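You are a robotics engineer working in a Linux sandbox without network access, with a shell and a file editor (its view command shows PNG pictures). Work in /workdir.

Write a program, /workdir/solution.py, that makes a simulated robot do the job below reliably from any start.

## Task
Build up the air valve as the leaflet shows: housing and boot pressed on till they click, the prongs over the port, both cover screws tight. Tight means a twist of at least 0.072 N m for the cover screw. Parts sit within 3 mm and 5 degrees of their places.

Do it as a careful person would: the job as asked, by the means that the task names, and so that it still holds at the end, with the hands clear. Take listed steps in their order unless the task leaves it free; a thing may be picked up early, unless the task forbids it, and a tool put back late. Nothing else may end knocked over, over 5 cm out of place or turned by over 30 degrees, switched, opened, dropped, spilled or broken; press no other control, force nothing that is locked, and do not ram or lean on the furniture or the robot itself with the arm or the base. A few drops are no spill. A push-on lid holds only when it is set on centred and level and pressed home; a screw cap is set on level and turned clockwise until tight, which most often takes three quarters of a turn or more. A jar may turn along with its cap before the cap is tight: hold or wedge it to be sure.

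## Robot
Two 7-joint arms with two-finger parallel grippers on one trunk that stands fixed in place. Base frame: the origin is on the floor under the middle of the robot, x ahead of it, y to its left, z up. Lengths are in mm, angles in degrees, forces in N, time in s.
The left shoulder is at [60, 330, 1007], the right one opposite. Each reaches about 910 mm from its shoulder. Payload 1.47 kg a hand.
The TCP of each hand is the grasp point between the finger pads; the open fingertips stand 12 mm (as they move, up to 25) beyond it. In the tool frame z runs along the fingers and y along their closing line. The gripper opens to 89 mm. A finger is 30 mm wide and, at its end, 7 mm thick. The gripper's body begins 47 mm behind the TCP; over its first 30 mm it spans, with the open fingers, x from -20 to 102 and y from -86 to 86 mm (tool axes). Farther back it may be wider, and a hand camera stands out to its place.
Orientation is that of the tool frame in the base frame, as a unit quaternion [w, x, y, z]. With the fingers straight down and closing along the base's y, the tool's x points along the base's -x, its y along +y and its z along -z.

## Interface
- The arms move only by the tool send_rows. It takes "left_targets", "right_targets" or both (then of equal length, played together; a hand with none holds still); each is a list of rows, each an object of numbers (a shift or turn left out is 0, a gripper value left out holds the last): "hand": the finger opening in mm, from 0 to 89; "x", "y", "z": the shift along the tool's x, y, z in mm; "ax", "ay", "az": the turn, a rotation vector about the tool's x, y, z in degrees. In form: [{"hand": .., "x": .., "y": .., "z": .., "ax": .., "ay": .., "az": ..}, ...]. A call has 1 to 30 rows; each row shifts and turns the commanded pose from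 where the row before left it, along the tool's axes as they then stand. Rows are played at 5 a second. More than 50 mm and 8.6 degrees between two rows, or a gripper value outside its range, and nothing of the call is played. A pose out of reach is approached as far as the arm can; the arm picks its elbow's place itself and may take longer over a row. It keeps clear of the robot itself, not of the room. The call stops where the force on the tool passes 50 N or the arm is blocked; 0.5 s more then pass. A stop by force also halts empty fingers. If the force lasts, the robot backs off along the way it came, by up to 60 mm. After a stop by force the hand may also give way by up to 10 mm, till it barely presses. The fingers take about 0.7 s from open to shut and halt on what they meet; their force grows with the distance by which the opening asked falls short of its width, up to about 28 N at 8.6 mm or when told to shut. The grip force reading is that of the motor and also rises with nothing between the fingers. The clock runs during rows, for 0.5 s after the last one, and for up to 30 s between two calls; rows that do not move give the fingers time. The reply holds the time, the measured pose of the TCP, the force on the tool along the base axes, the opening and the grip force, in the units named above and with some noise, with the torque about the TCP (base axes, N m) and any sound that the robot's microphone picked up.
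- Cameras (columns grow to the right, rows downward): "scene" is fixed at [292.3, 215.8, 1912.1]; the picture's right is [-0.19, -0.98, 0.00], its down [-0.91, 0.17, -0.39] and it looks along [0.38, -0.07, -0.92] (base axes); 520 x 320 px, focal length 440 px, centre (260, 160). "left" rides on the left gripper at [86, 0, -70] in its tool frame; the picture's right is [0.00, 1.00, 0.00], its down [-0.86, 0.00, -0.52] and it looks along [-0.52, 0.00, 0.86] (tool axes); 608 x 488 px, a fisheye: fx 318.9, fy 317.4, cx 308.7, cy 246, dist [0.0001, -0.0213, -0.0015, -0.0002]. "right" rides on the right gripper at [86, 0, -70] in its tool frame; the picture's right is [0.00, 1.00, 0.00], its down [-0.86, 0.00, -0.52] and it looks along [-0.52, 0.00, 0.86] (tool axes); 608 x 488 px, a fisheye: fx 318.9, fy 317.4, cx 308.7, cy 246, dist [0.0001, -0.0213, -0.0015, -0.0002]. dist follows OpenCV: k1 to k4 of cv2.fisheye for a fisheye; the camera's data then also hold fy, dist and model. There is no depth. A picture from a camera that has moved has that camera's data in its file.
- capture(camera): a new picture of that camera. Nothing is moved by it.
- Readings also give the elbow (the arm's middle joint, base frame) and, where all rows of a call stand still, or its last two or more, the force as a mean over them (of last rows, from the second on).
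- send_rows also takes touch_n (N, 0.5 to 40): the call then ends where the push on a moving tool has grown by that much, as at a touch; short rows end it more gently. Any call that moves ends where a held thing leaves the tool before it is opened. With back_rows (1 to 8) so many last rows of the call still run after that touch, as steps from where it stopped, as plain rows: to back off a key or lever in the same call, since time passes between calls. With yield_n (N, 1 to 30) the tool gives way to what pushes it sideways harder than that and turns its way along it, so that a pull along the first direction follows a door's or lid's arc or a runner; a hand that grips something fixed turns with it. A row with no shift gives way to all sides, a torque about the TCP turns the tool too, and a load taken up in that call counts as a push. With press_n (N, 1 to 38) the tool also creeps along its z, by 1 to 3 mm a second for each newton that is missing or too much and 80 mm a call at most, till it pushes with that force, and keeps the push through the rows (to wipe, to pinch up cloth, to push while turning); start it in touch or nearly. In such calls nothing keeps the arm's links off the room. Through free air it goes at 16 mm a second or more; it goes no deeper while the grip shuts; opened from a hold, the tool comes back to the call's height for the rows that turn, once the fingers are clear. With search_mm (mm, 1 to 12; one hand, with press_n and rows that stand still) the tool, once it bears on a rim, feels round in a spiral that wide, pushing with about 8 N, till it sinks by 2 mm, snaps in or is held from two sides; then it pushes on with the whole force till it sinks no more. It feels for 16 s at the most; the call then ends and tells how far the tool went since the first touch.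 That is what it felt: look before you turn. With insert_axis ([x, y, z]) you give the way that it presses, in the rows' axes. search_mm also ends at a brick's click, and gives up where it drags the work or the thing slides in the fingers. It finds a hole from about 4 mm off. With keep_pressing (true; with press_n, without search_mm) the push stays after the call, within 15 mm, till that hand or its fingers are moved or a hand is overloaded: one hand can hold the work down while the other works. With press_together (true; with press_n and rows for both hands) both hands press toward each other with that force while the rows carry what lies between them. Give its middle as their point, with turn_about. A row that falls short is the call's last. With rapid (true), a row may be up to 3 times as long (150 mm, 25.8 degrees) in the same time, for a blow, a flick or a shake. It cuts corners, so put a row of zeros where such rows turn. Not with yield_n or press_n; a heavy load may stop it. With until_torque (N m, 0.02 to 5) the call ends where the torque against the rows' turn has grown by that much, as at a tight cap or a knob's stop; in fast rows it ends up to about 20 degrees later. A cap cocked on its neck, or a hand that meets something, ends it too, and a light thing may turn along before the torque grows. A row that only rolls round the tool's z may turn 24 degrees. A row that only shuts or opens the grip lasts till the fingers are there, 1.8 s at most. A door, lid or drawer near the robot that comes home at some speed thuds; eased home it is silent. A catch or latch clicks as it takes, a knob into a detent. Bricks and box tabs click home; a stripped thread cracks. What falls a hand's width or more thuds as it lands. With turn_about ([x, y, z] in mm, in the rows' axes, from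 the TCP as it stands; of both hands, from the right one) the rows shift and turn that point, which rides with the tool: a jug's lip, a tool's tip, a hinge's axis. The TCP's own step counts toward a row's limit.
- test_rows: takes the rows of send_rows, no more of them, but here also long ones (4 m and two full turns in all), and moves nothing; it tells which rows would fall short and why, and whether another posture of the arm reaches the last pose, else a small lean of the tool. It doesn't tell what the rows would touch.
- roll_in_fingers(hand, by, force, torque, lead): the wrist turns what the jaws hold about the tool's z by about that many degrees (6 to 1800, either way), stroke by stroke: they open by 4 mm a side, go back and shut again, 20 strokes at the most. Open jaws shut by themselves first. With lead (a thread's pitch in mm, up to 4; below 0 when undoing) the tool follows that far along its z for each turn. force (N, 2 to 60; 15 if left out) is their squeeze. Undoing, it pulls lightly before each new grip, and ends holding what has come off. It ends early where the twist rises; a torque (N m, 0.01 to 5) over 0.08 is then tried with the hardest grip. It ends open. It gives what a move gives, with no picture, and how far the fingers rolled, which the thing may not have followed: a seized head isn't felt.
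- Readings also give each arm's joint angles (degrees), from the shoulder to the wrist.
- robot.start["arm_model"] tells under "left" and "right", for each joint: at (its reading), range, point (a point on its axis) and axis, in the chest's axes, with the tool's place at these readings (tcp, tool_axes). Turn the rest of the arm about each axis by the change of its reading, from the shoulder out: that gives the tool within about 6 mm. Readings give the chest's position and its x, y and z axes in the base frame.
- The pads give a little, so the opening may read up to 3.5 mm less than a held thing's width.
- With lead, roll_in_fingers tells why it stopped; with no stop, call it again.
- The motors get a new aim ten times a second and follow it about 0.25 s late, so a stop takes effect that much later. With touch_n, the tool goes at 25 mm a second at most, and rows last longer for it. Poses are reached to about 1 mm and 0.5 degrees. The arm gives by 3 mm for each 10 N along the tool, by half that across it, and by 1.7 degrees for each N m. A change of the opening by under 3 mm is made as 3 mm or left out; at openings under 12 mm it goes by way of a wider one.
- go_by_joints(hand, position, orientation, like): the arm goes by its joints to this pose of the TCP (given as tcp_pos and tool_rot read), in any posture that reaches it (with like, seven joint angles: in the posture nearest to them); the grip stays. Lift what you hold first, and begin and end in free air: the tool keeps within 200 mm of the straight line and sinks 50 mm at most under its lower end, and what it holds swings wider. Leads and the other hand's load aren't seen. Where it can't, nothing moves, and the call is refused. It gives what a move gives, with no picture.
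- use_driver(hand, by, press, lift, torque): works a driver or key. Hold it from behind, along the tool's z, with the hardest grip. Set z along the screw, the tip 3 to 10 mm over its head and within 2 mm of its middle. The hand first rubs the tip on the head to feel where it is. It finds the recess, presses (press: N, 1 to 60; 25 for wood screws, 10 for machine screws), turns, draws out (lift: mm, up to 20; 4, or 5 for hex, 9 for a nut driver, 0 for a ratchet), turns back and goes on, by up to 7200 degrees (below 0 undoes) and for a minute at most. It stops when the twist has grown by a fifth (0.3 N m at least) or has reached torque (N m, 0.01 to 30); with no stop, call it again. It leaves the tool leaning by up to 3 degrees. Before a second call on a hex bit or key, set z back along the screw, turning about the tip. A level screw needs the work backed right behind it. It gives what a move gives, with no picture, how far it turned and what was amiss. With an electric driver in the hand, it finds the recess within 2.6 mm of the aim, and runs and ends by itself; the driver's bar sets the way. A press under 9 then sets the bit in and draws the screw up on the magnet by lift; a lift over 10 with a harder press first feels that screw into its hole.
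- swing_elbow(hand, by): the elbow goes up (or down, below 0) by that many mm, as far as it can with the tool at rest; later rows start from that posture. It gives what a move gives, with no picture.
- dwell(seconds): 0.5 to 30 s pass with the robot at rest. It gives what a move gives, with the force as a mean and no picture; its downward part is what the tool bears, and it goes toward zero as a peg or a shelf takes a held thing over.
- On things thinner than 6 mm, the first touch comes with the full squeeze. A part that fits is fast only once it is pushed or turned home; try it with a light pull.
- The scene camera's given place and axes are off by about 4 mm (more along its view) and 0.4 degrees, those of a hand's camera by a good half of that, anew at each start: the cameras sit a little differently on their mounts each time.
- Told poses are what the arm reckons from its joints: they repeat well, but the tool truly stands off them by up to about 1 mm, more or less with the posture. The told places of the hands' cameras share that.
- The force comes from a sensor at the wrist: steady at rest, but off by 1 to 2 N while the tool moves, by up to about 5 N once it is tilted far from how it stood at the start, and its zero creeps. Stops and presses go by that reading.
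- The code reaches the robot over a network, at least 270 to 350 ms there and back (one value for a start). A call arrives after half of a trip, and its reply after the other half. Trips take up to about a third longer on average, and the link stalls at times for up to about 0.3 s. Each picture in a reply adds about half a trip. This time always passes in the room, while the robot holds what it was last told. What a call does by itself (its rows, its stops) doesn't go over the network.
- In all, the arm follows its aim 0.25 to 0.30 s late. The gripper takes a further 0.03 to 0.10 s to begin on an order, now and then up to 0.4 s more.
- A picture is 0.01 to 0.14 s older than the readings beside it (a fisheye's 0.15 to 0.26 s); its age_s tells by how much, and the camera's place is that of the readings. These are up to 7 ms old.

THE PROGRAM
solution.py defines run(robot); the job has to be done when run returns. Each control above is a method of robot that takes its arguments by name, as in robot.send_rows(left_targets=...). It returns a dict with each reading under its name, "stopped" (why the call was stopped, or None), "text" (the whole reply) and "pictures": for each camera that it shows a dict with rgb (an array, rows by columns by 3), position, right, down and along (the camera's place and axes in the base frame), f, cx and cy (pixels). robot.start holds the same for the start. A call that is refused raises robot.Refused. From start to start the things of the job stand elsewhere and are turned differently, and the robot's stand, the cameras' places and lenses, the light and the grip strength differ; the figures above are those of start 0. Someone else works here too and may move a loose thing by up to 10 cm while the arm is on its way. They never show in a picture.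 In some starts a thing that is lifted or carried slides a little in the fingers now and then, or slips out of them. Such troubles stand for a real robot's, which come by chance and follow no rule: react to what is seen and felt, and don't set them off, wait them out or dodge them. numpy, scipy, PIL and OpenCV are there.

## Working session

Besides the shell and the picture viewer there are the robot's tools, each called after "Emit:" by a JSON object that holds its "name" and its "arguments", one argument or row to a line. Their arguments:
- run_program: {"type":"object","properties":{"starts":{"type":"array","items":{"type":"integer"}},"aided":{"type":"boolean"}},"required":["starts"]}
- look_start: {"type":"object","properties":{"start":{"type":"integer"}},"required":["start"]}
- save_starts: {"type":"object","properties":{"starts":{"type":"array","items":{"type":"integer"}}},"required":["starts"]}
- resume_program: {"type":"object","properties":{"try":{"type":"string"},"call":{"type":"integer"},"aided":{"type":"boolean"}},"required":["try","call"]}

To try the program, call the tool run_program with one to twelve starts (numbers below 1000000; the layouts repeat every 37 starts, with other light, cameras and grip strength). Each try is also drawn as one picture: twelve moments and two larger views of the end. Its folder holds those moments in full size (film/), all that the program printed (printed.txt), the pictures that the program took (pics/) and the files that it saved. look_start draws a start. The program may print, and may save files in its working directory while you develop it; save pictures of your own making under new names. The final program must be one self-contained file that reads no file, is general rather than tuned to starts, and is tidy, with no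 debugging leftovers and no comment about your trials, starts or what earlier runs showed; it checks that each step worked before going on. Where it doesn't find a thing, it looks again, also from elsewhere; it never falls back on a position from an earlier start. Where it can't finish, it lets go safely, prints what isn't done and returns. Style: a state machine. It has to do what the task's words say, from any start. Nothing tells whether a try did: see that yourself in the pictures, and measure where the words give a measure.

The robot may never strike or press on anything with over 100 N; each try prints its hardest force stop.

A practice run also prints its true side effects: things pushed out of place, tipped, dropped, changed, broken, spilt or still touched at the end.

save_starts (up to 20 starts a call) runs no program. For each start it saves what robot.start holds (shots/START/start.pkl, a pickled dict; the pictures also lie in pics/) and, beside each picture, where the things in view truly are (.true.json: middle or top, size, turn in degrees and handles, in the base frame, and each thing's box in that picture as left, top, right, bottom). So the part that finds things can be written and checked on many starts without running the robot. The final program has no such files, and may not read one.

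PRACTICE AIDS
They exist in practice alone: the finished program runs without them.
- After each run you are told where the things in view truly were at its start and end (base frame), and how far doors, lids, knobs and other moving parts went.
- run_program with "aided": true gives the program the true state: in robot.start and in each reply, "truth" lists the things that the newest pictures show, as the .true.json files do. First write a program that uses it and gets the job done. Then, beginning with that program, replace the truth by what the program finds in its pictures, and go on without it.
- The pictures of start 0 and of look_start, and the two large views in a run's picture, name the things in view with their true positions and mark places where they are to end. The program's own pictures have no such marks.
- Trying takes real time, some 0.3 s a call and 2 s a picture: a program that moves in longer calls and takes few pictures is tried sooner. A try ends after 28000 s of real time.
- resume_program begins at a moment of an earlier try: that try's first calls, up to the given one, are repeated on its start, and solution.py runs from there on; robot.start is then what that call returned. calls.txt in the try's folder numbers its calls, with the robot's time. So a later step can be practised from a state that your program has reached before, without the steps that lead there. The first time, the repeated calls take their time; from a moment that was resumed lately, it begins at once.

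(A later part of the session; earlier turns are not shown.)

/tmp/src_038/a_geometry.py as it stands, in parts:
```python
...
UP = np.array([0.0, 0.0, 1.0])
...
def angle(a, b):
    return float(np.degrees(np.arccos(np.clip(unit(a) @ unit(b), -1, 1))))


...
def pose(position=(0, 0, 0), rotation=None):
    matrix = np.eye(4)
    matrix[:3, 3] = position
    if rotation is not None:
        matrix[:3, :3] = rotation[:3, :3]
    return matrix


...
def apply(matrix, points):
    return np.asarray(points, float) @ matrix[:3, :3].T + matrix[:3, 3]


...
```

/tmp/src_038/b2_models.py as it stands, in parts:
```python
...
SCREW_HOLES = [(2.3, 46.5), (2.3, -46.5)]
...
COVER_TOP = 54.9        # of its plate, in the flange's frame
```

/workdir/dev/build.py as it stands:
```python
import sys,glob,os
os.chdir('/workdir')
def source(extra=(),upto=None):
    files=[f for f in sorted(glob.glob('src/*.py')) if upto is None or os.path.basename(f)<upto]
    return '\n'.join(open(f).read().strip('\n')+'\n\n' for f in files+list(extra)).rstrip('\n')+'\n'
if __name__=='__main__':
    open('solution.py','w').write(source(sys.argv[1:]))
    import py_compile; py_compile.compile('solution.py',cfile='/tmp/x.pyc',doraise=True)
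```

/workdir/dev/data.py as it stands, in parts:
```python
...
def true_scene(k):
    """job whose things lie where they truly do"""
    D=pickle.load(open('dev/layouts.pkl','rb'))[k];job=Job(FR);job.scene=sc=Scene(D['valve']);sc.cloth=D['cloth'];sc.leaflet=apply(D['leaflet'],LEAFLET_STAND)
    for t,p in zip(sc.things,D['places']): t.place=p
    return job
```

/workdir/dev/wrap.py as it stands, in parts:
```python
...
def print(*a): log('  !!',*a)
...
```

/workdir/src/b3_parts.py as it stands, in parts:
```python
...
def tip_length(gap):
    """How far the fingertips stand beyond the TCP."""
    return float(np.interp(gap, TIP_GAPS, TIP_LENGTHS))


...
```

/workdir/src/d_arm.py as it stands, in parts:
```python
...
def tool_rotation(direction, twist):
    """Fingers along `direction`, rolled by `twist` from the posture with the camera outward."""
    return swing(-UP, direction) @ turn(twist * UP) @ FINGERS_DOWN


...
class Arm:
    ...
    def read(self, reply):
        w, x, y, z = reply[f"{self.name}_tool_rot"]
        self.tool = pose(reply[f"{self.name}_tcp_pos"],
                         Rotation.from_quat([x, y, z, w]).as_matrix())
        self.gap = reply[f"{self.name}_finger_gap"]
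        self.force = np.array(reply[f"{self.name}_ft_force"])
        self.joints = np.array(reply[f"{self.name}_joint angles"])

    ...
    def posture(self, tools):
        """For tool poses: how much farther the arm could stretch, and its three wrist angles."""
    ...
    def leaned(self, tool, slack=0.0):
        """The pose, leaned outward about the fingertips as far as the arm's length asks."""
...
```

```bash
cd /workdir; cat src/b2_models.py; cat src/b3_parts.py; cat dev/data.py; cat dev/wrap.py
```

```text
def spring(outer, inner, height):
    """A coil spring; its end coils taper, so its edges show a little short of its ends."""
    shape = Shape([(inner + 0.8, 1), (outer - 0.8, 1), (outer, 2.8), (outer, height - 2.8),
                   (outer - 0.8, height - 1), (inner + 0.8, height - 1), (inner, height - 2.8),
                   (inner, 2.8)])
    ends = [at_height(circle((outer + inner) / 2), z) for z in (0, height)]
    shape.skin, shape.height = np.vstack([shape.skin, *ends]), height
    return shape


SCREW_HOLES = [(2.3, 46.5), (2.3, -46.5)]
QUARTER = np.array([(31.8, 3), (31, 8), (29.9, 14), (29.9, 25.3), (28.5, 28.5), (25.3, 29.9),
                    (14, 29.9), (8, 31), (3, 31.8)])
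FLANGE_OUTLINE = mirrored(np.vstack([QUARTER, QUARTER[::-1] * [-1, 1]]))
FLANGE = Shape(plates=[(FLANGE_OUTLINE, [circle(24.3)]
                        + [circle(1.8, c) for c in lattice(*[[-23.8, 23.8]] * 2)], 0, 0)])
INLET_SPRING = spring(12.1, 9.1, 29.4)
PISTON_SPRING = spring(14.6, 11.3, 34.4)
POPPET = Shape([(0, 0), (8.75, 0), (8.75, 14), (16.1, 14), (15.9, 16.5), (5.8, 16.5), (5.8, 35.3),
                (5, 36.5), (0, 36.5)])
GASKET = Shape(tube(31.9, 24.9, 1.8))
PISTON = Shape([(0, 0), (11, 0), (11, 12), (30.4, 12), (30.4, 22.8), (6.9, 22.8), (6.9, 45.3),
                (0, 45.3)])
BUFFER = Shape(tube(17, 7.5, 13))
RING = Shape(tube(18.9, 7.4, 4.3))
PLUNGER = Shape(tube(6, 0, 37.2), step=1.5)
BOOT = Shape([(12.6, 0), (16.3, 0), (16.3, 10.5), (9.3, 21), (6.1, 21), (6.1, 17), (12.6, 9)])
SCREW = Shape([(0, 0), (1.9, 0), (1.9, 14), (4.2, 14), (4.2, 18), (0, 18)], step=1.0)
HOUSING = Shape(
    [(15.5, 0), (22, 0), (22, 7), (36, 7), (36, 48), (31.6, 48), (31.6, 11), (21.3, 11),
     (21.3, 27.4), (15.5, 27.4)],
    [(mirrored([(49, 7.2), (45.7, 11.5), (40.2, 16.9), (35.6, 24.6), (26.6, 35.1), (24.7, 48.7),
                (21.6, 52.2), (7, 62.2), (2.3, 64), (-2, 62.2), (-17.6, 50.5), (-52.7, 52),
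                (-54.6, 50.2), (-55, 39), (-53, 37.1), (-23.1, 34.3), (-29.6, 28.3),
                (-35.4, 20.6), (-39.2, 12), (-40.8, 4)]),
      [circle(36)] + [circle(2.8, c) for c in SCREW_HOLES], 48.5, 55.4)], step=2.5)
COVER = Shape(
    [(6.4, 0), (35, 0), (35, 4), (23.7, 4.5), (23.7, 21.7), (11.8, 21.7), (11.8, 30.2),
     (6.4, 30.2)],
    [(mirrored([(37.9, 11.6), (29.3, 30.3), (8.1, 57), (-3.5, 57), (-26.8, 32.8), (-39.4, 14.6),
                (-52, 7.3)]),
      [circle(6.4)] + [circle(2.6, c) for c in SCREW_HOLES], 4, 8.4)], step=2.5)

DRIVER = Shape([(0, 0), (2.5, 0), (2.5, 103), (12.5, 103), (13, 125), (16, 165), (16, 194),
                (12, 203), (0, 203)], step=3.0)

# The board with its holders (x, y, radius, bore), and the valve body in the frame of its flange.
HOLDERS = [(50, 300, 17.5, 11.5), (-61, 240, 11, 0), (-62, 174, 9, 0), (-62, 112, 15.5, 9.3),
           (45, 165, 14.5, 0), (-27.5, -130, 10, 2.5), (-27.5, -178, 10, 2.5),
           (0, -252, 12.5, 6.4), (62, -252, 7, 0)]
RAILS = [(-91, -18, 326.5), (-91, -18, 303), (40, 84, -308), (40, 84, -328)]
BOARD = Shape(plates=[(rectangle(-105, 105, -360, 360), [], -12, 0)]
              + [(circle(r, (x, y)), [circle(bore, (x, y))] * (bore > 0), 0, 12)
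                 for x, y, r, bore in HOLDERS]
              + [(rectangle(x0, x1, y - 2.7, y + 2.7), [], 0, 8) for x0, x1, y in RAILS], step=2.5)
BODY = Shape([(0, -50), (29, -50), (29, -1), (22, -1), (22, -14.5), (12.5, -22.5), (12.5, -41.5),
              (0, -41.5)],
             [(FLANGE_OUTLINE, [circle(22.6)], -6, 0),
              (rectangle(-36, 36, -52, 48), [circle(26)], -80, -2.5),
              (rectangle(-66, -30, -18, 18), [], -66, -30),
              (rectangle(-38, 38, -62, 60), [], -97.5, -65),
              (rectangle(-51, 51, -70, 70), [], -97.5, -80),
              (rectangle(-60, 59, -18, 18), [], -97.5, -86),
              (rectangle(-18, 18, -78, 78), [], -97.5, -86)], step=2.5)
LEAFLET = Shape(plates=[(rectangle(0, 297, -210, 210), [], 0, 0)], step=3.0)
LEAFLET_LEAN = turn([0, -62.5, 0])
LEAFLET_STAND = np.vstack([lattice(span(-3, 297, 2), span(-216, 216, 2), [0]), *(
    lattice(span(1.92 * depth, 297, 3), [-216, 216], [-depth]) for depth in range(3, 150, 3))])
TABLE_TOP, BOARD_TOP, RAIL_TOP = 740.0, 752.0, 760.0
FLANGE_ON_BOARD = pose([5, 0, 98])
COVER_TOP = 54.9        # of its plate, in the flange's frame

# --------------------------------------------------------------------------------------- parts

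TIP_GAPS, TIP_LENGTHS = [0, 12, 30, 50, 70, 89], [25.1, 25.8, 25.6, 23.5, 19.5, 12.8]
SCREW_LIES = 80.7           # its tilt on a level surface


def tip_length(gap):
    """How far the fingertips stand beyond the TCP."""
    return float(np.interp(gap, TIP_GAPS, TIP_LENGTHS))


@dataclass(frozen=True)
class Site:
    """A place where the pads can close on a part to fit it, in the part's frame."""
    width: float
    low: float                  # the height that the lowest corner of the pads comes down to
    leans: tuple = (0, 5, 10, 16, 23, 32, 45)       # of the fingers to the part's axis
    offset: tuple = (0, 0)      # for a wall: where it is
    bearings: tuple = ()        # of the pads' faces, where only certain ones will do
    ask: float = 0.0            # the opening asked for; soft parts are not squeezed fully
    skews = ()

    def tools(self, shape):
        """The tool's poses in the part's frame, each with a cost."""
        directions = self.bearings or ([0] if shape.round else range(0, 360, 15))
        for (order, lean), direction, side in itertools.product(enumerate(self.leans), directions,
                                                                (1, -1)):
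            if side > 0 or lean:
                out = heading(direction)
                across = np.cross(UP, out)
                axes = turn(-side * lean * across) @ np.column_stack([out, -across, -UP])
                lead = np.interp(lean, [0, 10, 45], [-13, -6, 0])
                corner = np.append(self.offset, self.low + 3) + side * lead * out
                yield (pose(corner - axes @ [-13 * side, 0, tip_length(self.width) - 3], axes),
                       0.2 * order + 0.3 * (side < 0))


@dataclass(frozen=True)
class Pinch:
    """A point on a part's axis by which it can be moved to a better place, from any side."""
    width: float
    height: float
    depth: float                # how far the pads reach beyond that point
    ask: float = 0.0
    skews: tuple = ()           # a lying screw may be taken askew: the pads turn it as they close

    def tools(self, shape):
        corners = [(side * (16 - inset), cost) for side in (1, -1)
                   for inset, cost in ((self.depth, 0.3), (0.4 * self.depth, 4))]
        for lean, (across, cost) in itertools.product(range(-180, 180, 5), [(0, 0), *corners]):
            axes = turn([0, lean, 0])
            spot = [across, 0, tip_length(self.width) - self.depth]
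            yield pose(self.height * UP - axes @ spot, axes), cost


@dataclass(eq=False)
class Part:
    """A thing on the bench: how it looks, how it is held, and how it goes into the valve."""
    name: str
    shape: Shape
    colours: tuple
    tilts: tuple                # those at which it may be found
    sharpness: float            # how well its outline shows when it is where the fit says
    solidity: float             # the share of its silhouette that has its colours
    sites: tuple = ()           # of Site and Pinch, the best first
    seat: tuple = (0, 0, 0)     # its foot in the finished valve, in the flange's frame
    leeway: float = 2.0         # how far above its seat it may be let go
    lead_in: float = 25.0       # how far above its seat it begins to meet things
    rests: dict = field(default_factory=lambda: {0: 0})     # tilt when put down: tilt at rest
    reversible: bool = False
    snug: bool = False          # it may need a firm push and some feeling round to go in
    press: Site = None          # where the fingertips press it on till it clicks
    place: np.ndarray = None    # where it was last seen
    fitted: bool = False
    fast: bool = False          # heard to click, or felt to be tight
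    presses: int = 0
    setbacks: int = 0
    ruled_out: list = field(default_factory=list)       # spots where it turned out not to be
    shunned: list = field(default_factory=list)         # tool poses of grasps that failed

    @property
    def coiled(self):
        """Springs have play in their seats, and their coils look much alike when shifted."""
        return "spring" in self.name

    @property
    def cloud(self):
        return apply(self.place, self.shape.skin)


STANDS_OR_LIES = {0: 0, 14: 0, 90: 90}


def screw(hole):
    askew = [Pinch(width, height, 2.8, skews=(*skews, *(-skew for skew in skews)))
             for width, height, skews in ((9.5, 15.5, (4, 8)), (12, 15, (12, 16, 20)),
                                          (16, 14, (25, 30, 35, 40)), (9.5, 8, (4, 8, 12)),
                                          (18.5, 12, (45, 50, 55, 60, 65)),
                                          (19.5, 9, (70, 75, 80, 85, 90)))]
    return Part("cover screw", SCREW, ("steel",), (0, 25, SCREW_LIES, 180), 0.36, 0.55,
                (Site(8.4, 12.3, (SCREW_LIES, 0, 10, 20, 35, 50, 65)), Pinch(8.4, 16, 3.2),
                 Pinch(3.8, 8, 2.6), *askew),
                (*hole, 46.4), 2.1, 14, dict.fromkeys((SCREW_LIES, 60, 100, 120), SCREW_LIES))


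def parts_in_order():
    """The parts in the order of the leaflet."""
    slight = (0, 5, 10, 16, 23)
    walls = [Site(width, 43.5, (0, 12, 20, 28, 36), tuple(radius * heading(at)[:2]),
                  (at + 90, at + 270))
             for at, radius, width in ((180, 34, 13.6), (221, 34, 13.6), (139, 34, 13.6),
                                       (35, 35.3, 16.2), (-35, 35.3, 16.2))]
    return [
        Part("inlet spring", INLET_SPRING, ("green",), (0, 25, 90), 0.42, 0.8,
             (Site(24.6, 21, (42, 50)), Pinch(24.6, 16, 7), Pinch(24.6, 26, 3)),
             (0, 0, -41.5), 14.5, 46, STANDS_OR_LIES, reversible=True),
        Part("inlet poppet", POPPET, ("rubber", "brass"), (0, 30, 65, 125), 0.55, 0.7,
             (Site(12, 24, (10, 0, 20, 30)), Pinch(12, 29, 5)),
             (0, 0, -25.5), 4.0, 30),
        Part("fibre gasket", GASKET, ("red",), (0, 12), 0.55, 0.7,
             (Site(63.9, -3.6, slight), Site(63.9, -2, (0, 5, 10)), Site(63.9, 0.2, (0,))),
             (0, 0, 0.3), 5.2, 9, reversible=True),
        Part("piston housing", HOUSING, ("steel",), (0, 12, 24), 0.5, 0.75,
             (Site(13.6, 42.4, (0, 6, 12), (-34, 0), (90, 270)),
              Site(21.8, 42.4, (0, 6, 12), (38.1, 0), (90, 270)), *walls),
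             (0, 0, -4.5), 2.4, 24, press=Site(76, HOUSING.height, slight, bearings=(0, 180))),
        Part("piston spring", PISTON_SPRING, ("red",), (0, 25, 90), 0.42, 0.8,
             (Site(29.9, 23, (5, 0, 10, 16)), Site(29.9, 26, (10, 16)), Pinch(29.9, 19, 7)),
             (0, 0, -7.5), 17.0, 62, STANDS_OR_LIES, reversible=True, snug=True),
        Part("valve piston", PISTON, ("steel",), (0, 30), 0.6, 0.8,
             (Site(14, 33, (5, 0, 10, 16, 23, 32)),), (0, 0, 15.5), 4.5, 40),
        Part("rubber buffer", BUFFER, ("rubber",), (0, 25, 90), 0.65, 0.8,
             (Site(33, 3, ask=29), Pinch(33, 6.5, 5, ask=29)),
             (0, 0, 39.5), 9.0, 27, {0: 0, 25: 0}, reversible=True, snug=True),
        Part("thrust ring", RING, ("brass",), (0, 15), 0.6, 0.8,
             (Site(38, -1.5, slight), Site(38, 0.5, (0, 5, 10))),
             (0, 0, 53.5), 3.5, 13, reversible=True),
        Part("top cover", COVER, ("brown",), (0, 13), 0.47, 0.8,
             (Site(51.3, 10.5, slight),), (0, 0, 46.5), 2.2, 20),
        *map(screw, SCREW_HOLES),
        Part("plunger", PLUNGER, ("steel",), (0, 90), 0.35, 0.35,
             (Site(11.5, 24), Site(11.5, 20, (50, 60, 70, 80, 90)), Pinch(11.5, 18, 4)),
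             (0, 0, 61.3), 5.0, 21, {90: 90}, reversible=True, snug=True),
        Part("dust boot", BOOT, ("rubber",), (0, 30, 90, 125, 180), 0.55, 0.8,
             (Site(31, 2.5, ask=28), Site(31, 1, (50, 60, 70, 80, 90), ask=28),
              Pinch(31, 5.5, 4.5, ask=28)),
             (0, 0, 68.4), 4.5, 35, {0: 0, 30: 0, 45: 0, 125: 125}, snug=True,
             press=Site(15, BOOT.height, slight))]


def screwdriver():
    return Part("screwdriver", DRIVER, ("brass", "rubber"), (86,), 0.45, 0.6)
exec(open('/workdir/dev/lib.py').read())
def run_of(k): return os.path.basename(sorted(glob.glob(f'runs/03[2345]_start{k}'))[0])
def surveyed(k,colours=True):
    d=load_run(run_of(k));job=job_at(d,1)
    sv=[s for s in d['shots'] if s['name']=='survey'][:8];V=[view_of(job,s) for s in sv]
    if colours: V=[classify(v,job.scene.board) for v in V]
    T={}
    for s in d['shots']:
        if s['state']<=1:
            for t in s['truth']: T[(t['name'],tuple(t['centre']))]=t
    return job,V,list(T.values())
def true_scene(k):
    """job whose things lie where they truly do"""
    D=pickle.load(open('dev/layouts.pkl','rb'))[k];job=Job(FR);job.scene=sc=Scene(D['valve']);sc.cloth=D['cloth'];sc.leaflet=apply(D['leaflet'],LEAFLET_STAND)
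    for t,p in zip(sc.things,D['places']): t.place=p
    return job

# ---- dev wrapper
import pickle,base64,time,traceback,builtins
np.set_printoptions(precision=1,suppress=True,linewidth=200)
_read=Arm.read
def _r(s,reply): s.reply=reply;_read(s,reply)
Arm.read=_r
def log(*a):
    with open('log.txt','a') as f: builtins.print(*a,file=f)
def print(*a): log('  !!',*a)
class Spy:
    def __init__(s,robot,n0=0):
        s.r=robot;s.start=robot.start;s.Refused=robot.Refused;s.n=n0;s.truth=[];s.t=robot.start.get('time_s',0);s.shots=[];s.pic=None
    def __getattr__(s,name):
        f=getattr(s.r,name)
        def g(**k):
            try: d=f(**k)
            except s.Refused as e: log('     refused',name,str(e)[:200]);raise
            s.n+=1;s.t=d.get('time_s',s.t)
            if name=='capture': s.truth=d.get('truth',[]);s.pic=list(d['pictures'].values())[0]
            extra=[l for l in d.get('text','').split('\n') if l and not l.startswith(('left joints allow','right joints allow','left_','right_','time_s','chest','picture','truth','stopped: the force on the tool changed by as much')) and 'changed by as much as was asked' not in l and 'torque grew' not in l and not l.startswith('stops so far')]
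            if name!='capture' and extra: log(f'     [{s.n}] {name}:',' | '.join(extra)[:260])
            return d
        return g
J=None
def vs_truth(part,place):
    ts=[t for t in J.robot.truth if t['name'].endswith(part.name)]
    if not ts or place is None: return ''
    c=apply(place,part.shape.centre);t=min(ts,key=lambda t:np.linalg.norm(t['centre']-c))
    return f"TRUE-me {t['centre']-c} tilt {t.get('tilt')}/{tilt_of(place):.0f}"+('' if part.shape.round else f" yaw {t['yaw']}/{bearing(place[:3,0]):.1f}")
def snapshot():
    sc=J.scene;names=[a.name for a in J.arms]
    pl=J.plan and dict(J.plan.__dict__,arm=J.plan.arm.name,site=J.part.sites.index(J.plan.site))
    return dict(n=J.robot.n,arms=[(a.mount,a.zoom,a.aim) for a in J.arms],arm=J.arm.name,plan=pl,surveys=J.surveys,start={k:J.robot.start[k] for k in('arm_model','chest position')},
        scene=sc and dict(valve=sc.valve,leaflet=LEAF[0],cloth=sc.cloth[::1+len(sc.cloth)//1500].astype(np.float32),things=[{k:v for k,v in t.__dict__.items() if k in KEEP} for t in sc.things],part=J.part and sc.parts.index(J.part)))
LEAF=[None]
KEEP=('place','fitted','setbacks','ruled_out','shunned','fast','presses')
def restore(job,st):
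    for a,m in zip(job.arms,st['arms']): a.mount,a.zoom,a.aim=m
    job.arm=job.arms[st['arm']=='right'];job.surveys=st['surveys']
    if st['scene']:
        sc=job.scene=Scene(st['scene']['valve']);sc.cloth=st['scene']['cloth'];LEAF[0]=st['scene'].get('leaflet')
        if LEAF[0] is not None: sc.leaflet=apply(LEAF[0],LEAFLET_STAND)
        for t,d in zip(sc.things,st['scene']['things']): t.__dict__.update(d)
        job.part=sc.parts[st['scene']['part']] if st['scene'].get('part') is not None else sc.due()
    if st['plan']: job.plan=Plan(**dict(st['plan'],arm=job.arms[st['plan']['arm']=='right'],site=job.part.sites[st['plan']['site']] if isinstance(st['plan']['site'],int) else job.part.sites[0]))
STATES=[];CUR=[None]
def wrap_state(name):
    f=getattr(Job,name)
    def g(self):
        CUR[0]=name;STATES.append(dict(snapshot(),state=name));pickle.dump(dict(states=STATES,shots=J.robot.shots),open('data.pkl','wb'))
        p=self.scene and self.part;t0=time.process_time()
        log(f"#{len(STATES)-1} {name.upper()} {p.name if p else ''} call {J.robot.n} t {J.robot.t:.0f} j {J.arm.joints[:3].astype(int)}")
        if STOP and STOP(self,name): return State.DONE
        r=f(self);sc=self.scene
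        if name=='orient': log('   valve',sc.valve[:3,3],round(bearing(sc.valve[:3,0]),2),[(a.mount[:3,3],turn_of(a.mount)) for a in self.arms])
        if name=='survey': log('   ',' '.join(f"{t.name.split()[-1]}{'-' if t.place is None else (apply(t.place,t.shape.centre)-sc.board[:3,3])[:2].round().astype(int)}t{0 if t.place is None else tilt_of(t.place):.0f}" for t in sc.things if not t.fitted),'cloth',len(sc.cloth))
        if name in('locate','verify') and p and p.place is not None: log('   at',p.place[:3,3]-(sc.board if name=='locate' else sc.valve)[:3,3],f'tilt {tilt_of(p.place):.1f}',vs_truth(p,p.place))
        if time.process_time()-t0>25: log('   cpu',round(time.process_time()-t0))
        return r
    setattr(Job,name,g)
for _s in State:
    if _s is not State.DONE: wrap_state(_s.name.lower())
def after(owner,name):
    def deco(h):
        f=owner[name] if isinstance(owner,dict) else getattr(owner,name)
        def g(*a,**k):
            r=f(*a,**k);h(r,*a,**k);return r
        if isinstance(owner,dict): owner[name]=g
        else: setattr(owner,name,g)
        return h
    return deco
@after(Arm,'look')
def _(v,A):
    J.robot.shots.append(dict(n=J.robot.n,state=len(STATES)-1,name=CUR[0],pic={k:x for k,x in J.robot.pic.items() if k!='rgb'},tool=A.tool,gap=A.gap,hand=A.name,truth=J.robot.truth,hold=J.plan and J.plan.hold))
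@after(Arm,'feel')
def _(r,A,goal,*a,**k): log('   feel',int(r),'tool-goal',(A.tool-goal)[:3,3],'F',A.force,'gap',A.gap)
@after(Arm,'play')
def _(r,A,poses,gap=None,*a,**k):
    if 'press_n' in k: log('   pressed',k['press_n'],'d',(A.tool-poses[-1])[:3,3],'z',round(A.tool[2,3],2),'F',A.force,'gap',A.gap,'t',round(J.robot.t))
@after(Arm,'park')
def _(r,A,*a):
    if CUR[0]!='orient': log('   parked',r,A.joints)
COVERZ=[0]
@after(Arm,'push')
def _(r,A,f,*a,**k): COVERZ[0]=np.array([*A.tool[:2,3],r])
def rel(A): return np.array2string(A.tool[:3,3]-COVERZ[0],precision=2)
@after(Arm,'grip')
def _(r,A,gap):
    if CUR[0]=='tighten' and gap==0: log('   grip',r,rel(A),'F',A.force,'t',round(J.robot.t))
@after(Job,'lower')
def _(r,job,aside,h): log('   lowered',aside[:2],'->',r)
@after(Arm,'roll')
def _(r,A,by,*a,**k):
    if k or by==30: log('    roll',round(by),r and r[11:17]+r[30:50],A.gap,rel(A),'F',A.force,'T',A.reply[A.name+'_ft_torque'])
@after(Planner,'plan')
@after(Planner,'relay')
def _(pl,P,*a,**k):
    if pl: log(f"   {'seat' if pl.final else 'RELAY'}({pl.arm.name[0]} s{P.part.sites.index(pl.site)} tau{angle(pl.hold[:3,2],-UP):.0f} pt{angle(pl.pick[:3,2],-UP):.0f} tw{twist_of(pl.pick):.0f}>{twist_of(pl.target):.0f} o{pl.opening-pl.site.width:.0f} c{pl.cost:.1f})"+('' if pl.final else f" ->t{tilt_of(pl.goal):.0f} {pl.goal[:2,3]-J.scene.board[:2,3]}"))
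@after(Finder,'examine')
def _(s,F,*a,**k):
    if CUR[0]!='survey': log(f'   examine {F.part.name} f{s.fill:.2f} s{s.sharpness:.2f} u{s.unsupported:.1f} t{tilt_of(s.place):.0f}')
@after(Finder,'refine')
def _(s,F,place,*a,**k):
    if CUR[0]=='pick': log(f'   refine {len(F.views)} f{s.fill:.2f} s{s.sharpness:.2f} d',(s.place-place)[:3,3])
@after(globals(),'pose_in_hand')
def _(r,shape,hold,view,*a,**k): h=r[0];log('   in hand gap',view.gap,round(r[1],2),'gf',view.arm.reply[view.arm.name+'_grasp_force'],'d',apply(h,shape.centre)-apply(hold,shape.centre),turn_of(h@inverse(hold)),vs_truth(J.part,view.tool@h))
@after(globals(),'find_leaflet')
def _(r,*a): LEAF[0]=r
@after(globals(),'calibrate')
def _(r,shape,place,views): log('   calibrate d',(r[0]-place)[:3,3],round(borne_out(r[1]),2))
@after(globals(),'fit')
def _(r,shape,guess,*a,**k):
    if CUR[0]=='verify': log(f'   fit d',(r[0]-guess)[:3,3],'tilt',round(tilt_of(r[0]),1),'q',round(borne_out(r[1]),2),len(r[1]))
def run(robot):
    global J
    st=STATE and pickle.loads(base64.b64decode(STATE))
    if st: robot.start=dict(st['start'],**robot.start)
    J=Job(Spy(robot,st['n'] if st else 0))
    if st:
        restore(J,st);first=State[st['state'].upper()];_o=J.orient
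        def once():
            del J.orient;return first
        J.orient=once
    try: J.run()
    except Exception: log(traceback.format_exc());raise
    finally: pickle.dump(dict(states=STATES,shots=J.robot.shots),open('data.pkl','wb'));log('END t',J.robot.t,'calls',J.robot.n)
```

```bash
cd /workdir; python3 dev/build.py >/dev/null; cat > /tmp/t_lean.py <<'E'
exec(open('/workdir/dev/data.py').read())
for k in range(37):
    job=true_scene(k);sc=job.scene;out=[]
    for hole in SCREW_HOLES:
        head=apply(sc.valve,[*hole,COVER_TOP])
        arm=min(job.arms,key=lambda a:np.linalg.norm(a.shoulder-head))
        t0=pose(head+tip_length(15)*UP,tool_rotation(-UP,90))
        t=arm.leaned(t0)
        out.append(f"{arm.name[0]} slack {arm.posture(t0)[0][0]:.1f} lean {angle(t[:3,2],-UP):.0f}")
    print(k,sc.board[:2,3].round(),out)
E
OMP_NUM_THREADS=1 python3 /tmp/t_lean.py
```

```text
Traceback (most recent call last):
  File "/tmp/t_lean.py", line 9, in <module>
    out.append(f"{arm.name[0]} slack {arm.posture(t0)[0][0]:.1f} lean {angle(t[:3,2],-UP):.0f}")
                                      ~~~~~~~~~~~~~~~~~~^^^
IndexError: invalid index to scalar variable.
```

```bash
cd /workdir; grep -n "TIGHTEN" -A14 runs/038_start41/log.txt | cut -c1-200 | head -60; grep -n "^#1 " -B2 runs/038_start{41,51}/log.txt
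```

```text
300:#73 TIGHTEN cover screw call 636 t 1267
301-   feel 1 tool-goal [ 0.1 -0.1  3. ] F [-0.7  0.8  1.4] gap 15.5
302-   pressed 4 d [-0.7  0.1 -0.5] z 930.1 F [-0.9  1.5  4.2] gap 15.5 t 1290
303-   eased z 932.4 F [-0.5  0.5  1.4]
304-     [648] roll_in_fingers: fingers rolled: 1075.0 | strokes: 8
305-   pressed 4 d [ 0.3  0.1 -0.2] z 929.8 F [0.3 0.7 3.9] gap 13.6 t 1368
306-   eased z 931.1 F [-0.9  0.5  0.9]
307-     [655] roll_in_fingers: fingers rolled: 900.0 | strokes: 7
308-   pressed 4 d [ 0.1  0.  -0.1] z 930.1 F [-1.4  1.7  3.8] gap 14.4 t 1434
309-   eased z 930.2 F [-0.5  1.2  1.3]
310-     [663] roll_in_fingers: fingers rolled: 204.0 | strokes: 5 | stopped: the twist at the wrist rose to the torque asked for
311-   pressed 4 d [-0.  -0.1 -3. ] z 930.1 F [-0.8  1.4  4.1] gap 14.8 t 1478
312-   eased z 930.1 F [0.1 0.8 1.4]
313-   roll 40 {'until_torque': 0.08} None 8.8 [-0.09, -0.03, 0.05]
314-   pressed 4 d [ 0.8  0.3 -0.2] z 929.9 F [-1.3  1.6  3.8] gap 13.6 t 1494
--
321:#74 TIGHTEN cover screw call 691 t 1529
322-   feel 1 tool-goal [0.1 0.2 6.2] F [ 0.6 -1.3 -0.2] gap 16.4
323-   pressed 4 d [0.3 0.1 0. ] z 933.8 F [-1.4 -2.5  4.6] gap 16.4 t 1546
324-   eased z 934.6 F [ 1.1 -1.  -0.5]
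325-     [702] roll_in_fingers: fingers rolled: 1060.0 | strokes: 7
326-   pressed 4 d [ 0.4 -0.3 -3.3] z 930.5 F [ 0.  -2.1  4.2] gap 14.4 t 1619
327-   eased z 930.6 F [ 1.1 -2.9  0.5]
328-     [710] roll_in_fingers: fingers rolled: 350.0 | strokes: 7
329-   pressed 4 d [ 0.1  0.3 -0.2] z 934.0 F [-0.3 -1.9  4.4] gap 14.4 t 1694
330-   eased z 934.6 F [ 0.  -0.5  2.4]
331-     [715] roll_in_fingers: fingers rolled: 900.0 | strokes: 7
332-   pressed 4 d [ 0.6 -0.4 -0.6] z 930.7 F [-0.5 -2.5  4.8] gap 12.5 t 1763
333-   eased z 930.7 F [ 2.  -2.7  2. ]
334-     [723] roll_in_fingers: fingers rolled: 292.0 | strokes: 7 | stopped: the twist at the wrist rose to the torque asked for
335-   pressed 4 d [-0.1 -0.7 -0. ] z 931.1 F [-3.1 -4.4  3.8] gap 14.4 t 1819
runs/038_start41/log.txt-2-   calibrate d [-2.9 -1.8 -0.1] 0.68
runs/038_start41/log.txt-3-   valve [650.  -19.2 849.9] -0.17 [(array([ 2.9,  1.2, -2.1]), array([-0.2,  0.1, -0. ])), (array([-1. ,  0.9,  2.7]), array([-0. , -0.1,  0. ]))]
runs/038_start41/log.txt:4:#1 SURVEY inlet spring call 36 t 78
--
runs/038_start51/log.txt-2-   calibrate d [-0.3  3.   0.1] 0.66
runs/038_start51/log.txt-3-   valve [700.4  79.9 850.1] -0.22 [(array([-2. , -1. , -2.1]), array([-0.1, -0.3,  0.2])), (array([-1.2, -0.8,  2.6]), array([-0.1, -0.1,  0.1]))]
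runs/038_start51/log.txt:4:#1 SURVEY inlet spring call 36 t 81
```

```bash
cd /workdir; sed -i 's/arm.posture(t0)\[0\]\[0\]/float(np.ravel(arm.posture(t0)[0])[0])/' /tmp/t_lean.py; OMP_NUM_THREADS=1 python3 /tmp/t_lean.py; grep -n "TIGHTEN" -A22 runs/038_start51/log.txt | cut -c1-160 | head -60
```

```text
0 [695. 129.] ['l slack 37.0 lean 0', 'l slack 10.9 lean 0']
1 [646.  79.] ['l slack 69.2 lean 0', 'l slack 35.0 lean 0']
2 [695. 130.] ['l slack 37.9 lean 0', 'l slack 11.2 lean 0']
3 [645.  80.] ['l slack 70.4 lean 0', 'l slack 35.7 lean 0']
4 [645. -20.] ['l slack 32.4 lean 0', 'r slack 49.3 lean 0']
5 [595. 130.] ['l slack 129.9 lean 0', 'l slack 99.6 lean 0']
6 [545. -69.] ['r slack 114.0 lean 0', 'r slack 154.9 lean 0']
7 [595.  30.] ['l slack 96.8 lean 0', 'r slack 70.1 lean 0']
8 [545. -20.] ['l slack 115.6 lean 0', 'r slack 134.5 lean 0']
9 [645. -70.] ['r slack 31.7 lean 0', 'r slack 67.1 lean 0']
10 [595.  31.] ['l slack 96.9 lean 0', 'r slack 69.8 lean 0']
11 [595. -70.] ['r slack 73.8 lean 0', 'r slack 112.0 lean 0']
12 [595.  30.] ['l slack 96.2 lean 0', 'r slack 69.9 lean 0']
13 [595. -20.] ['l slack 74.9 lean 0', 'r slack 92.5 lean 0']
14 [695.  81.] ['l slack 25.6 lean 0', 'l slack -7.3 lean 2']
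15 [695. 130.] ['l slack 37.4 lean 0', 'l slack 11.2 lean 0']
16 [645. -69.] ['r slack 31.3 lean 0', 'r slack 67.1 lean 0']
17 [596. -20.] ['l slack 74.1 lean 0', 'r slack 92.2 lean 0']
18 [645.  30.] ['l slack 53.0 lean 0', 'r slack 28.2 lean 0']
19 [545. -70.] ['r slack 114.0 lean 0', 'r slack 154.5 lean 0']
20 [545.  30.] ['l slack 139.4 lean 0', 'r slack 111.1 lean 0']
21 [645. -20.] ['l slack 32.7 lean 0', 'r slack 49.4 lean 0']
22 [645.  30.] ['l slack 53.0 lean 0', 'r slack 27.9 lean 0']
23 [696.  81.] ['l slack 25.1 lean 0', 'l slack -7.7 lean 2']
24 [595. 130.] ['l slack 129.9 lean 0', 'l slack 99.4 lean 0']
25 [695. -19.] ['l slack -10.4 lean 3', 'r slack 4.6 lean 0']
26 [595. -70.] ['r slack 73.0 lean 0', 'r slack 111.2 lean 0']
27 [695. -19.] ['l slack -10.4 lean 3', 'r slack 4.7 lean 0']
28 [694.  81.] ['l slack 25.5 lean 0', 'l slack -6.9 lean 2']
29 [644.  30.] ['l slack 53.8 lean 0', 'r slack 28.5 lean 0']
30 [645. -20.] ['l slack 32.6 lean 0', 'r slack 49.3 lean 0']
31 [596. -20.] ['l slack 74.2 lean 0', 'r slack 91.8 lean 0']
32 [695. -20.] ['l slack -10.7 lean 3', 'r slack 4.6 lean 0']
33 [545.  31.] ['l slack 139.4 lean 0', 'r slack 110.6 lean 0']
34 [645. -70.] ['r slack 31.2 lean 0', 'r slack 67.2 lean 0']
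35 [595.  31.] ['l slack 96.7 lean 0', 'r slack 69.7 lean 0']
36 [645. 130.] ['l slack 83.5 lean 0', 'l slack 55.7 lean 0']
338:#74 TIGHTEN cover screw call 743 t 1441
339-   feel 1 tool-goal [0.4 0.3 6.1] F [0.9 1.3 0.3] gap 15.5
340-   pressed 4 d [ 0.6  0.  -3.3] z 930.6 F [2.  2.5 4.4] gap 15.1 t 1453
341-   eased z 931.7 F [1.3 1.7 0.4]
342-     [750] roll_in_fingers: fingers rolled: 744.0 | strokes: 11
343-   pressed 4 d [ 0.   0.1 -0. ] z 930.8 F [-0.4  1.7  4. ] gap 14.8 t 1538
344-   eased z 930.8 F [1.  1.4 1. ]
345-     [758] roll_in_fingers: fingers rolled: 486.0 | strokes: 11
346-   pressed 4 d [-0.2 -0.2  0.1] z 931.0 F [-0.1  1.6  4. ] gap 14.8 t 1616
347-   eased z 931.0 F [1.3 1.  1.1]
348-     [766] roll_in_fingers: fingers rolled: 805.0 | strokes: 7 | stopped: the twist at the wrist rose to the torque asked for
349-   pressed 4 d [ 0.1  0.1 -0.1] z 931.1 F [0.2 1.5 3.8] gap 14.8 t 1685
350-   eased z 931.1 F [0.5 1.3 3.3]
351-     [775] send_rows: stopped in row 2 (left hand): the torque grew by the amount asked; the commanded pose is now the measured one
352-   roll 40 {'until_torque': 0.08} stopped in row 2 (left hand): the torque grew by the amount asked; the commanded pose is now the measured one 8.6 [-0.16, 
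353:#75 TIGHTEN cover screw call 778 t 1699
354-   feel 1 tool-goal [-0.4 -0.7  5.1] F [ 1.3 -0.2  0.6] gap 16.6
355-   pressed 4 d [ 0.1 -0.2 -1. ] z 931.9 F [ 3.1 -1.3  4.4] gap 16.6 t 1714
356-   eased z 933.2 F [1.3 0.1 0.4]
357-     [791] roll_in_fingers: fingers rolled: 1060.0 | strokes: 7
358-   pressed 4 d [-0.4 -0.8 -3.5] z 931.5 F [0.9 1.2 4.5] gap 14.8 t 1802
359-   eased z 931.5 F [-0.2  0.   1.9]
360-     [799] roll_in_fingers: fingers rolled: 700.0 | strokes: 8
361-   pressed 4 d [-0.3 -0.6 -2.4] z 931.3 F [-0.2  0.3  4.2] gap 14.4 t 1879
362-   eased z 931.4 F [ 0.6 -0.4  0.6]
363-     [807] roll_in_fingers: fingers rolled: 368.0 | strokes: 6 | stopped: the grip shut on nothing
364-   pressed 4 d [ 0.3  0.  -2.5] z 931.4 F [0.6 0.9 3.8] gap 14.0 t 1946
365-   eased z 931.4 F [0.7 0.9 3.1]
366-     [816] send_rows: stopped in row 4 (left hand): the torque grew by the amount asked; the commanded pose is now the measured one
367-   roll 40 {'until_torque': 0.08} stopped in row 4 (left hand): the torque grew by the amount asked; the commanded pose is now the measured one 8.6 [-0.16, 
368-#76 LOCATE plunger call 819 t 1961
369-   examine plunger f0.75 s1.18 u0.2 t5
370-   at [  -1.5 -253.4    0.3] tilt 5.1 TRUE-me [-0.2  0.4  0.1] tilt 0/5
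371-#77 PICK plunger call 826 t 1978
372-   seat(r s0 tau23 pt18 tw51>34 o10 c1.4)
373-   refine 1 f1.61 s1.18 d [-0.4 -0.1 -0. ]
374-   refine 3 f0.97 s1.20 d [-0.1  0.1  0. ]
375-   feel 0 tool-goal [-0.4 -0.1 -0.9] F [-0.6  0.5  0.9] gap 21.2
```

```bash
cd /workdir; ls -d runs/02[5-9]* runs/03[01]*; for d in runs/029* runs/030*; do echo == $d; ls $d; cut -c1-230 $d/printed.txt | head -70; done
```

```text
runs/025_start35
runs/026_start35
runs/027_start35
runs/028_start35
runs/029_start35
runs/030_start35
runs/031_start35
== runs/029_start35
calls.txt
data.pkl
film
film.png
log.txt
pics
printed.txt
solution.py
== runs/030_start35
calls.txt
data.pkl
film
film.png
log.txt
pics
printed.txt
solution.py
```

```bash
cd /workdir; for d in runs/028* runs/029* runs/030* runs/031*; do echo == $d; cut -c1-250 $d/log.txt | head -60; done; tail -45 runs/030*/solution.py | cut -c1-220
```

```text
== runs/028_start35
False 33.6 [-2.6  0.7 -0.5]
[  7.93  -0.6  197.37] [-0. -0. -1.]
[  9.86   1.03 197.3 ] [-0.06 -0.01 -1.  ] 0.5372854275452126
MARK aimed call 538 t 1014.4
== runs/029_start35
      [540] use_driver: turned: 0.0 | stopped: the twist has grown
0.05 yaw 86.0 [-0.78 -0.53 -2.75] -12.629768848898411 [-0.1  -0.04 -0.03] [-0.1  0.6 -0.2] 1037.2
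      [545] use_driver: turned: 0.0 | stopped: the twist has grown
0.07 yaw 78.0 [ 0.15 -1.47 -2.55] -22.73227570168866 [-0.08 -0.03 -0.02] [ 0.   0.7 -0.6] 1056.8
      [550] use_driver: turned: 80.0 | stopped: the twist has grown
0.09 yaw 70.0 [-0.31 -1.76 -2.64] -29.796374508640042 [-0.11 -0.07 -0.03] [ 0.3  0.6 -0.8] 1076.2
      [555] use_driver: turned: 0.0 | stopped: the twist has grown
0.11 yaw 60.0 [ 1.57 -0.61 -2.65] 50.310744867736695 [-0.13  0.06 -0.01] [-0.1  0.5 -0.9] 1095.0
      [560] use_driver: turned: 4.0 | stopped: the twist has grown
0.14 yaw 49.0 [ 1.35 -0.83 -2.73] 40.02499301249744 [-0.14  0.04 -0.01] [ 0.4  0.3 -0.1] 1109.2
      [565] use_driver: turned: 4.0 | stopped: the twist has grown
0.18 yaw 39.0 [ 0.6  -1.45 -2.85] 29.07301841616135 [-0.12  0.   -0.01] [ 0.1  0.4 -0.7] 1124.3
== runs/030_start35
      [540] use_driver: turned: 0.0 | stopped: the twist has grown
y 86.0 [-0.5  0.9  9.7]
y 149.0 [-1.   0.2  7.6]
D 49.4 145.0 -0.01 -0.016 [-0.6  0.6  9.8] 0
D 45.7 141.0 -0.01 -0.017 [-0.8  0.3  9. ] 0
D 41.4 137.0 -0.01 -0.016 [-0.6  1.1  9.3] 0
D 37.4 133.0 -0.02 -0.025 [-0.6  0.3  8.6] 0
D 33.7 129.0 -0.01 -0.017 [-0.9  0.3 10.2] 0
D 29.5 125.0 0.0 -0.002 [-0.2  0.6  9.9] 0
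D 25.5 122.0 0.03 0.025 [-0.3  0.9  9.4] 0
D 21.7 121.0 0.01 0.004 [-0.7  1.   9.1] 0
D 17.9 120.0 0.02 0.015 [-0.6  0.7  9.5] 0
D 13.7 119.0 0.0 -0.003 [-0.5  0.7  9. ] 0
D 9.9 115.0 0.05 0.047 [-0.1  0.9  8.3] 0
D 5.8 111.0 0.04 0.037 [ 0.   1.1 10.1] 0
D 1.9 108.0 0.05 0.047 [-0.3  0.8  7.7] 0
D -2.2 104.0 0.08 0.078 [-0.6  0.7  8.1] 0
D -6.1 100.0 0.11 0.108 [-0.1  0.9  8.9] 0
D -10.0 96.0 0.12 0.118 [0.3 0.7 8.4] 0
D -14.1 92.0 0.15 0.149 [-0.2  0.6  9. ] 0
D -17.8 88.0 0.18 0.179 [-0.3  0.6  8.9] 0
D -21.8 84.0 0.2 0.201 [-0.4  0.4  8.9] 0
D -25.9 80.0 0.24 0.24 [-0.2  0.5  8.9] 0
D -29.7 76.0 0.21 0.21 [-0.2  0.6  9. ] 0
D -33.6 73.0 0.28 0.283 [-0.5  0.   8.8] 0
D -37.7 68.0 0.38 0.388 [-1.3  0.3  8.1] 0
D -41.6 64.0 0.39 0.393 [-0.4  0.3  9.2] 0
D -45.5 60.0 0.46 0.461 [-0.1  1.1  9.2] 0
D -49.5 57.0 0.46 0.462 [-0.2  0.6  9.5] 0
D -53.5 53.0 0.44 0.443 [-0.3  0.7  9. ] 0
D -57.4 49.0 0.49 0.492 [-0.1  0.7  9.7] 0
D -61.5 45.0 0.57 0.577 [-0.6  1.   9.1] 0
D -65.2 41.0 0.57 0.574 [-0.1  0.8  8.9] 0
D -69.2 37.0 0.5 0.509 [-0.8  0.5  8.2] 0
D -73.2 33.0 0.56 0.567 [0.  1.3 9.2] 0
D -77.2 29.0 0.64 0.654 [-0.1  2.1  9. ] 0
D -81.1 25.0 0.67 0.678 [-0.2  0.9  9.3] 0
D -84.9 22.0 0.76 0.772 [-0.7  0.8  9.9] 0
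D -89.0 18.0 0.66 0.672 [-0.7  0.9  8.9] 0
== runs/031_start35
True
refit [ 1.27 -0.85 46.84] [ 0.54 -0.57 -0.13] 0.51
found plunger [ 595.81 -220.71  751.69] tilt 0.0 q 0.4 truth [595.0, -222.0, 771.0]
picked hit False err [-0.2   0.18  0.09] gap 11.5 11.5 df [-0.2  0.2 -0.7] in hand shift [-0.25 -0.07  0.77] [-0.15 -2.33  0.02] 0.71
      [512] send_rows: stopped in row 13 (right hand): the force on the tool changed by as much as was asked; the commanded pose now lies on the row's line, as far along as the tool got
lowered hit True start err [ 0.16 -0.15 -0.25] foot [ 1.12 -0.79 61.48] df [-0.1  0.2  0.7]
MARK plunger_low call 515 t 947.6
  truth plunger [(array([ 0.92, -1.6 , 80.59]), 0, -68.0, array([61.59, 99.59]))]
MARK plunger call 525 t 961.5
found dust boot [ 606.17 -358.94  740.5 ] tilt 0.0 q 0.69 truth [605.0, -360.0, 750.0]
picked hit False err [ 0.58 -0.34  0.02] gap 29.2 29.2 df [ 0.1 -0.1 -0.8] in hand shift [-1.67  0.08  3.08] [ 0.21 -1.67 -0.09] 0.59
      [553] send_rows: stopped in row 20 (right hand): the force on the tool changed by as much as was asked; the commanded pose now lies on the row's line, as far along as the tool got
lowered hit True start err [-0.15  0.05  0.85] foot [ 1.03 -0.87 70.19] df [0.  0.3 0.7]
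MARK boot_low call 556 t 1010.2
press 6 [ 0.12  0.19 23.25] [-0.9  1.   5.6]
press 10 [ 0.35  0.46 23.05] [-2.4  0.2  9.4]
      [559] send_rows: heard: snap
press 14 [ 0.49  1.03 18.16] [-3.   0.3 12.3]
    def screw_insert(s,A,side,b):
        hold=s.P['hold'];hole=apply(s.P['cover'],[2.3,46.5*side,8.4]);s.P['hole']=hole
        G=pose(hole);T=G@inverse(hold);G=turned(G,UP*(b-bearing(T[:3,2])),hole);T=G@inverse(hold)
        go(A,raised(T,30),1000);A.move(raised(T,4));e=s.exact(A,raised(T,4));log('over hole',e,A.reply[A.name+'_joint angles'])
        s.look(A,'lowered over hole',at=hole,half=20)
        O=s.R if A is s.L else s.L
        s.spy(O,hole+UP*8,'lowered spy')
        hit=A.feel(raised(T,-11),2,1.5);log('in hole',hit,(A.tool@hold)[:3,3]-hole,A.force)
        s.look(A,'lowered in hole',at=hole,half=20);s.spy(O,hole+UP*8,'lowered spy')
        s.mark('screw_in')
        A.grip(16);A.move(raised(A.aim,15),step=4);s.spy(O,hole+UP*8,'lowered spy');A.move(raised(A.aim,60))
        s.P['screw']=s.refit(A,SCREW,pose(hole-UP*8),60,[(COVER,s.P['cover']),(HOUSING,s.P['housing'])]);log([(np.array(t['centre'])-hole,t['tilt']) for t in s.r.truth['cover screw']])
        s.mark('screw_set')
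    def screws(s,ref): log('   screws',[(np.array(t['centre'])-ref,t['tilt'],t['yaw']) for t in s.r.truth['cover screw']],[(np.array(t['centre'])-s.valve[:3,3],t['yaw']) for t in s.r.truth['top cover']])
    def peek(s,A,c,name,half=14):
        V=[]
        for tw in(-70,20):
            A.move(hover(A,c,45,3,tw),gap=50);V.append(s.look(A,name,at=c,half=half))
        s.screws(s.P['hole']);return V
    def roll(s,A,**k):
        d=s.r.roll_in_fingers(hand=A.name,**k);A.read(d);A.aim=A.tool;log('rolled',k,A.tool[:3,3]-s.P['hole'],twist_of(A.tool),A.force,A.torque,A.gap,d['time_s'],[k for k in d if not k.startswith(('left','right'))])
    def over_hole(s,A,side,b):
        hold=s.P['hold'];hole=apply(s.P['housing'],[2.3,46.5*side,55.4]);s.P['hole']=hole
        G=pose(hole);T=G@inverse(hold);G=turned(G,UP*(b-bearing(T[:3,2])),hole);T=G@inverse(hold)
        go(A,raised(T,30),1000);A.move(raised(T,8));e=s.exact(A,raised(T,8));log('over hole',e,A.reply[A.name+'_joint angles']);return T


def run(robot):
    x=X(robot,STATE);A=x.L;R=x.R
    try:
        hole=x.P['hole'];head=hole+[0.0,-0.2,9.5];G=x.P['G']
        def at(b,z):
            Rr=tool_rotation(-UP,b);return pose(head+UP*z-Rr@G[:3,3],Rr)
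        A.move(at(60,5));x.exact(A,at(60,5))
        d=x.r.use_driver(hand='left',by=200,press=10,torque=.05,lift=4);A.read(d);A.aim=A.tool
        def spin(rows,**k):
            d=x.r.send_rows(left_targets=rows,turn_about=G[:3,3].tolist(),**k);A.read(d);A.aim=A.tool;return d
        def yaw():
            return [t['yaw'] for t in x.r.capture(camera='right')['truth'] if t['name']=='cover screw' and t['centre'][2]>850][0]
        spin([{}]*4,press_n=10);log('y',yaw(),A.force)
        spin([dict(az=-3)]*22,press_n=10);log('y',yaw(),A.force)
        for i in range(36):
            d=spin([dict(az=2)]*2,press_n=10);t=A.torque.copy();f=A.force.copy()
            log('D',round(twist_of(A.tool),1),yaw(),round(t[2],3),round(t[2]-np.cross(A.tool[:3,:3]@G[:3,3],f)[2]/1000,3),f,d['text'].count('heard'))
    finally: x.save()
```

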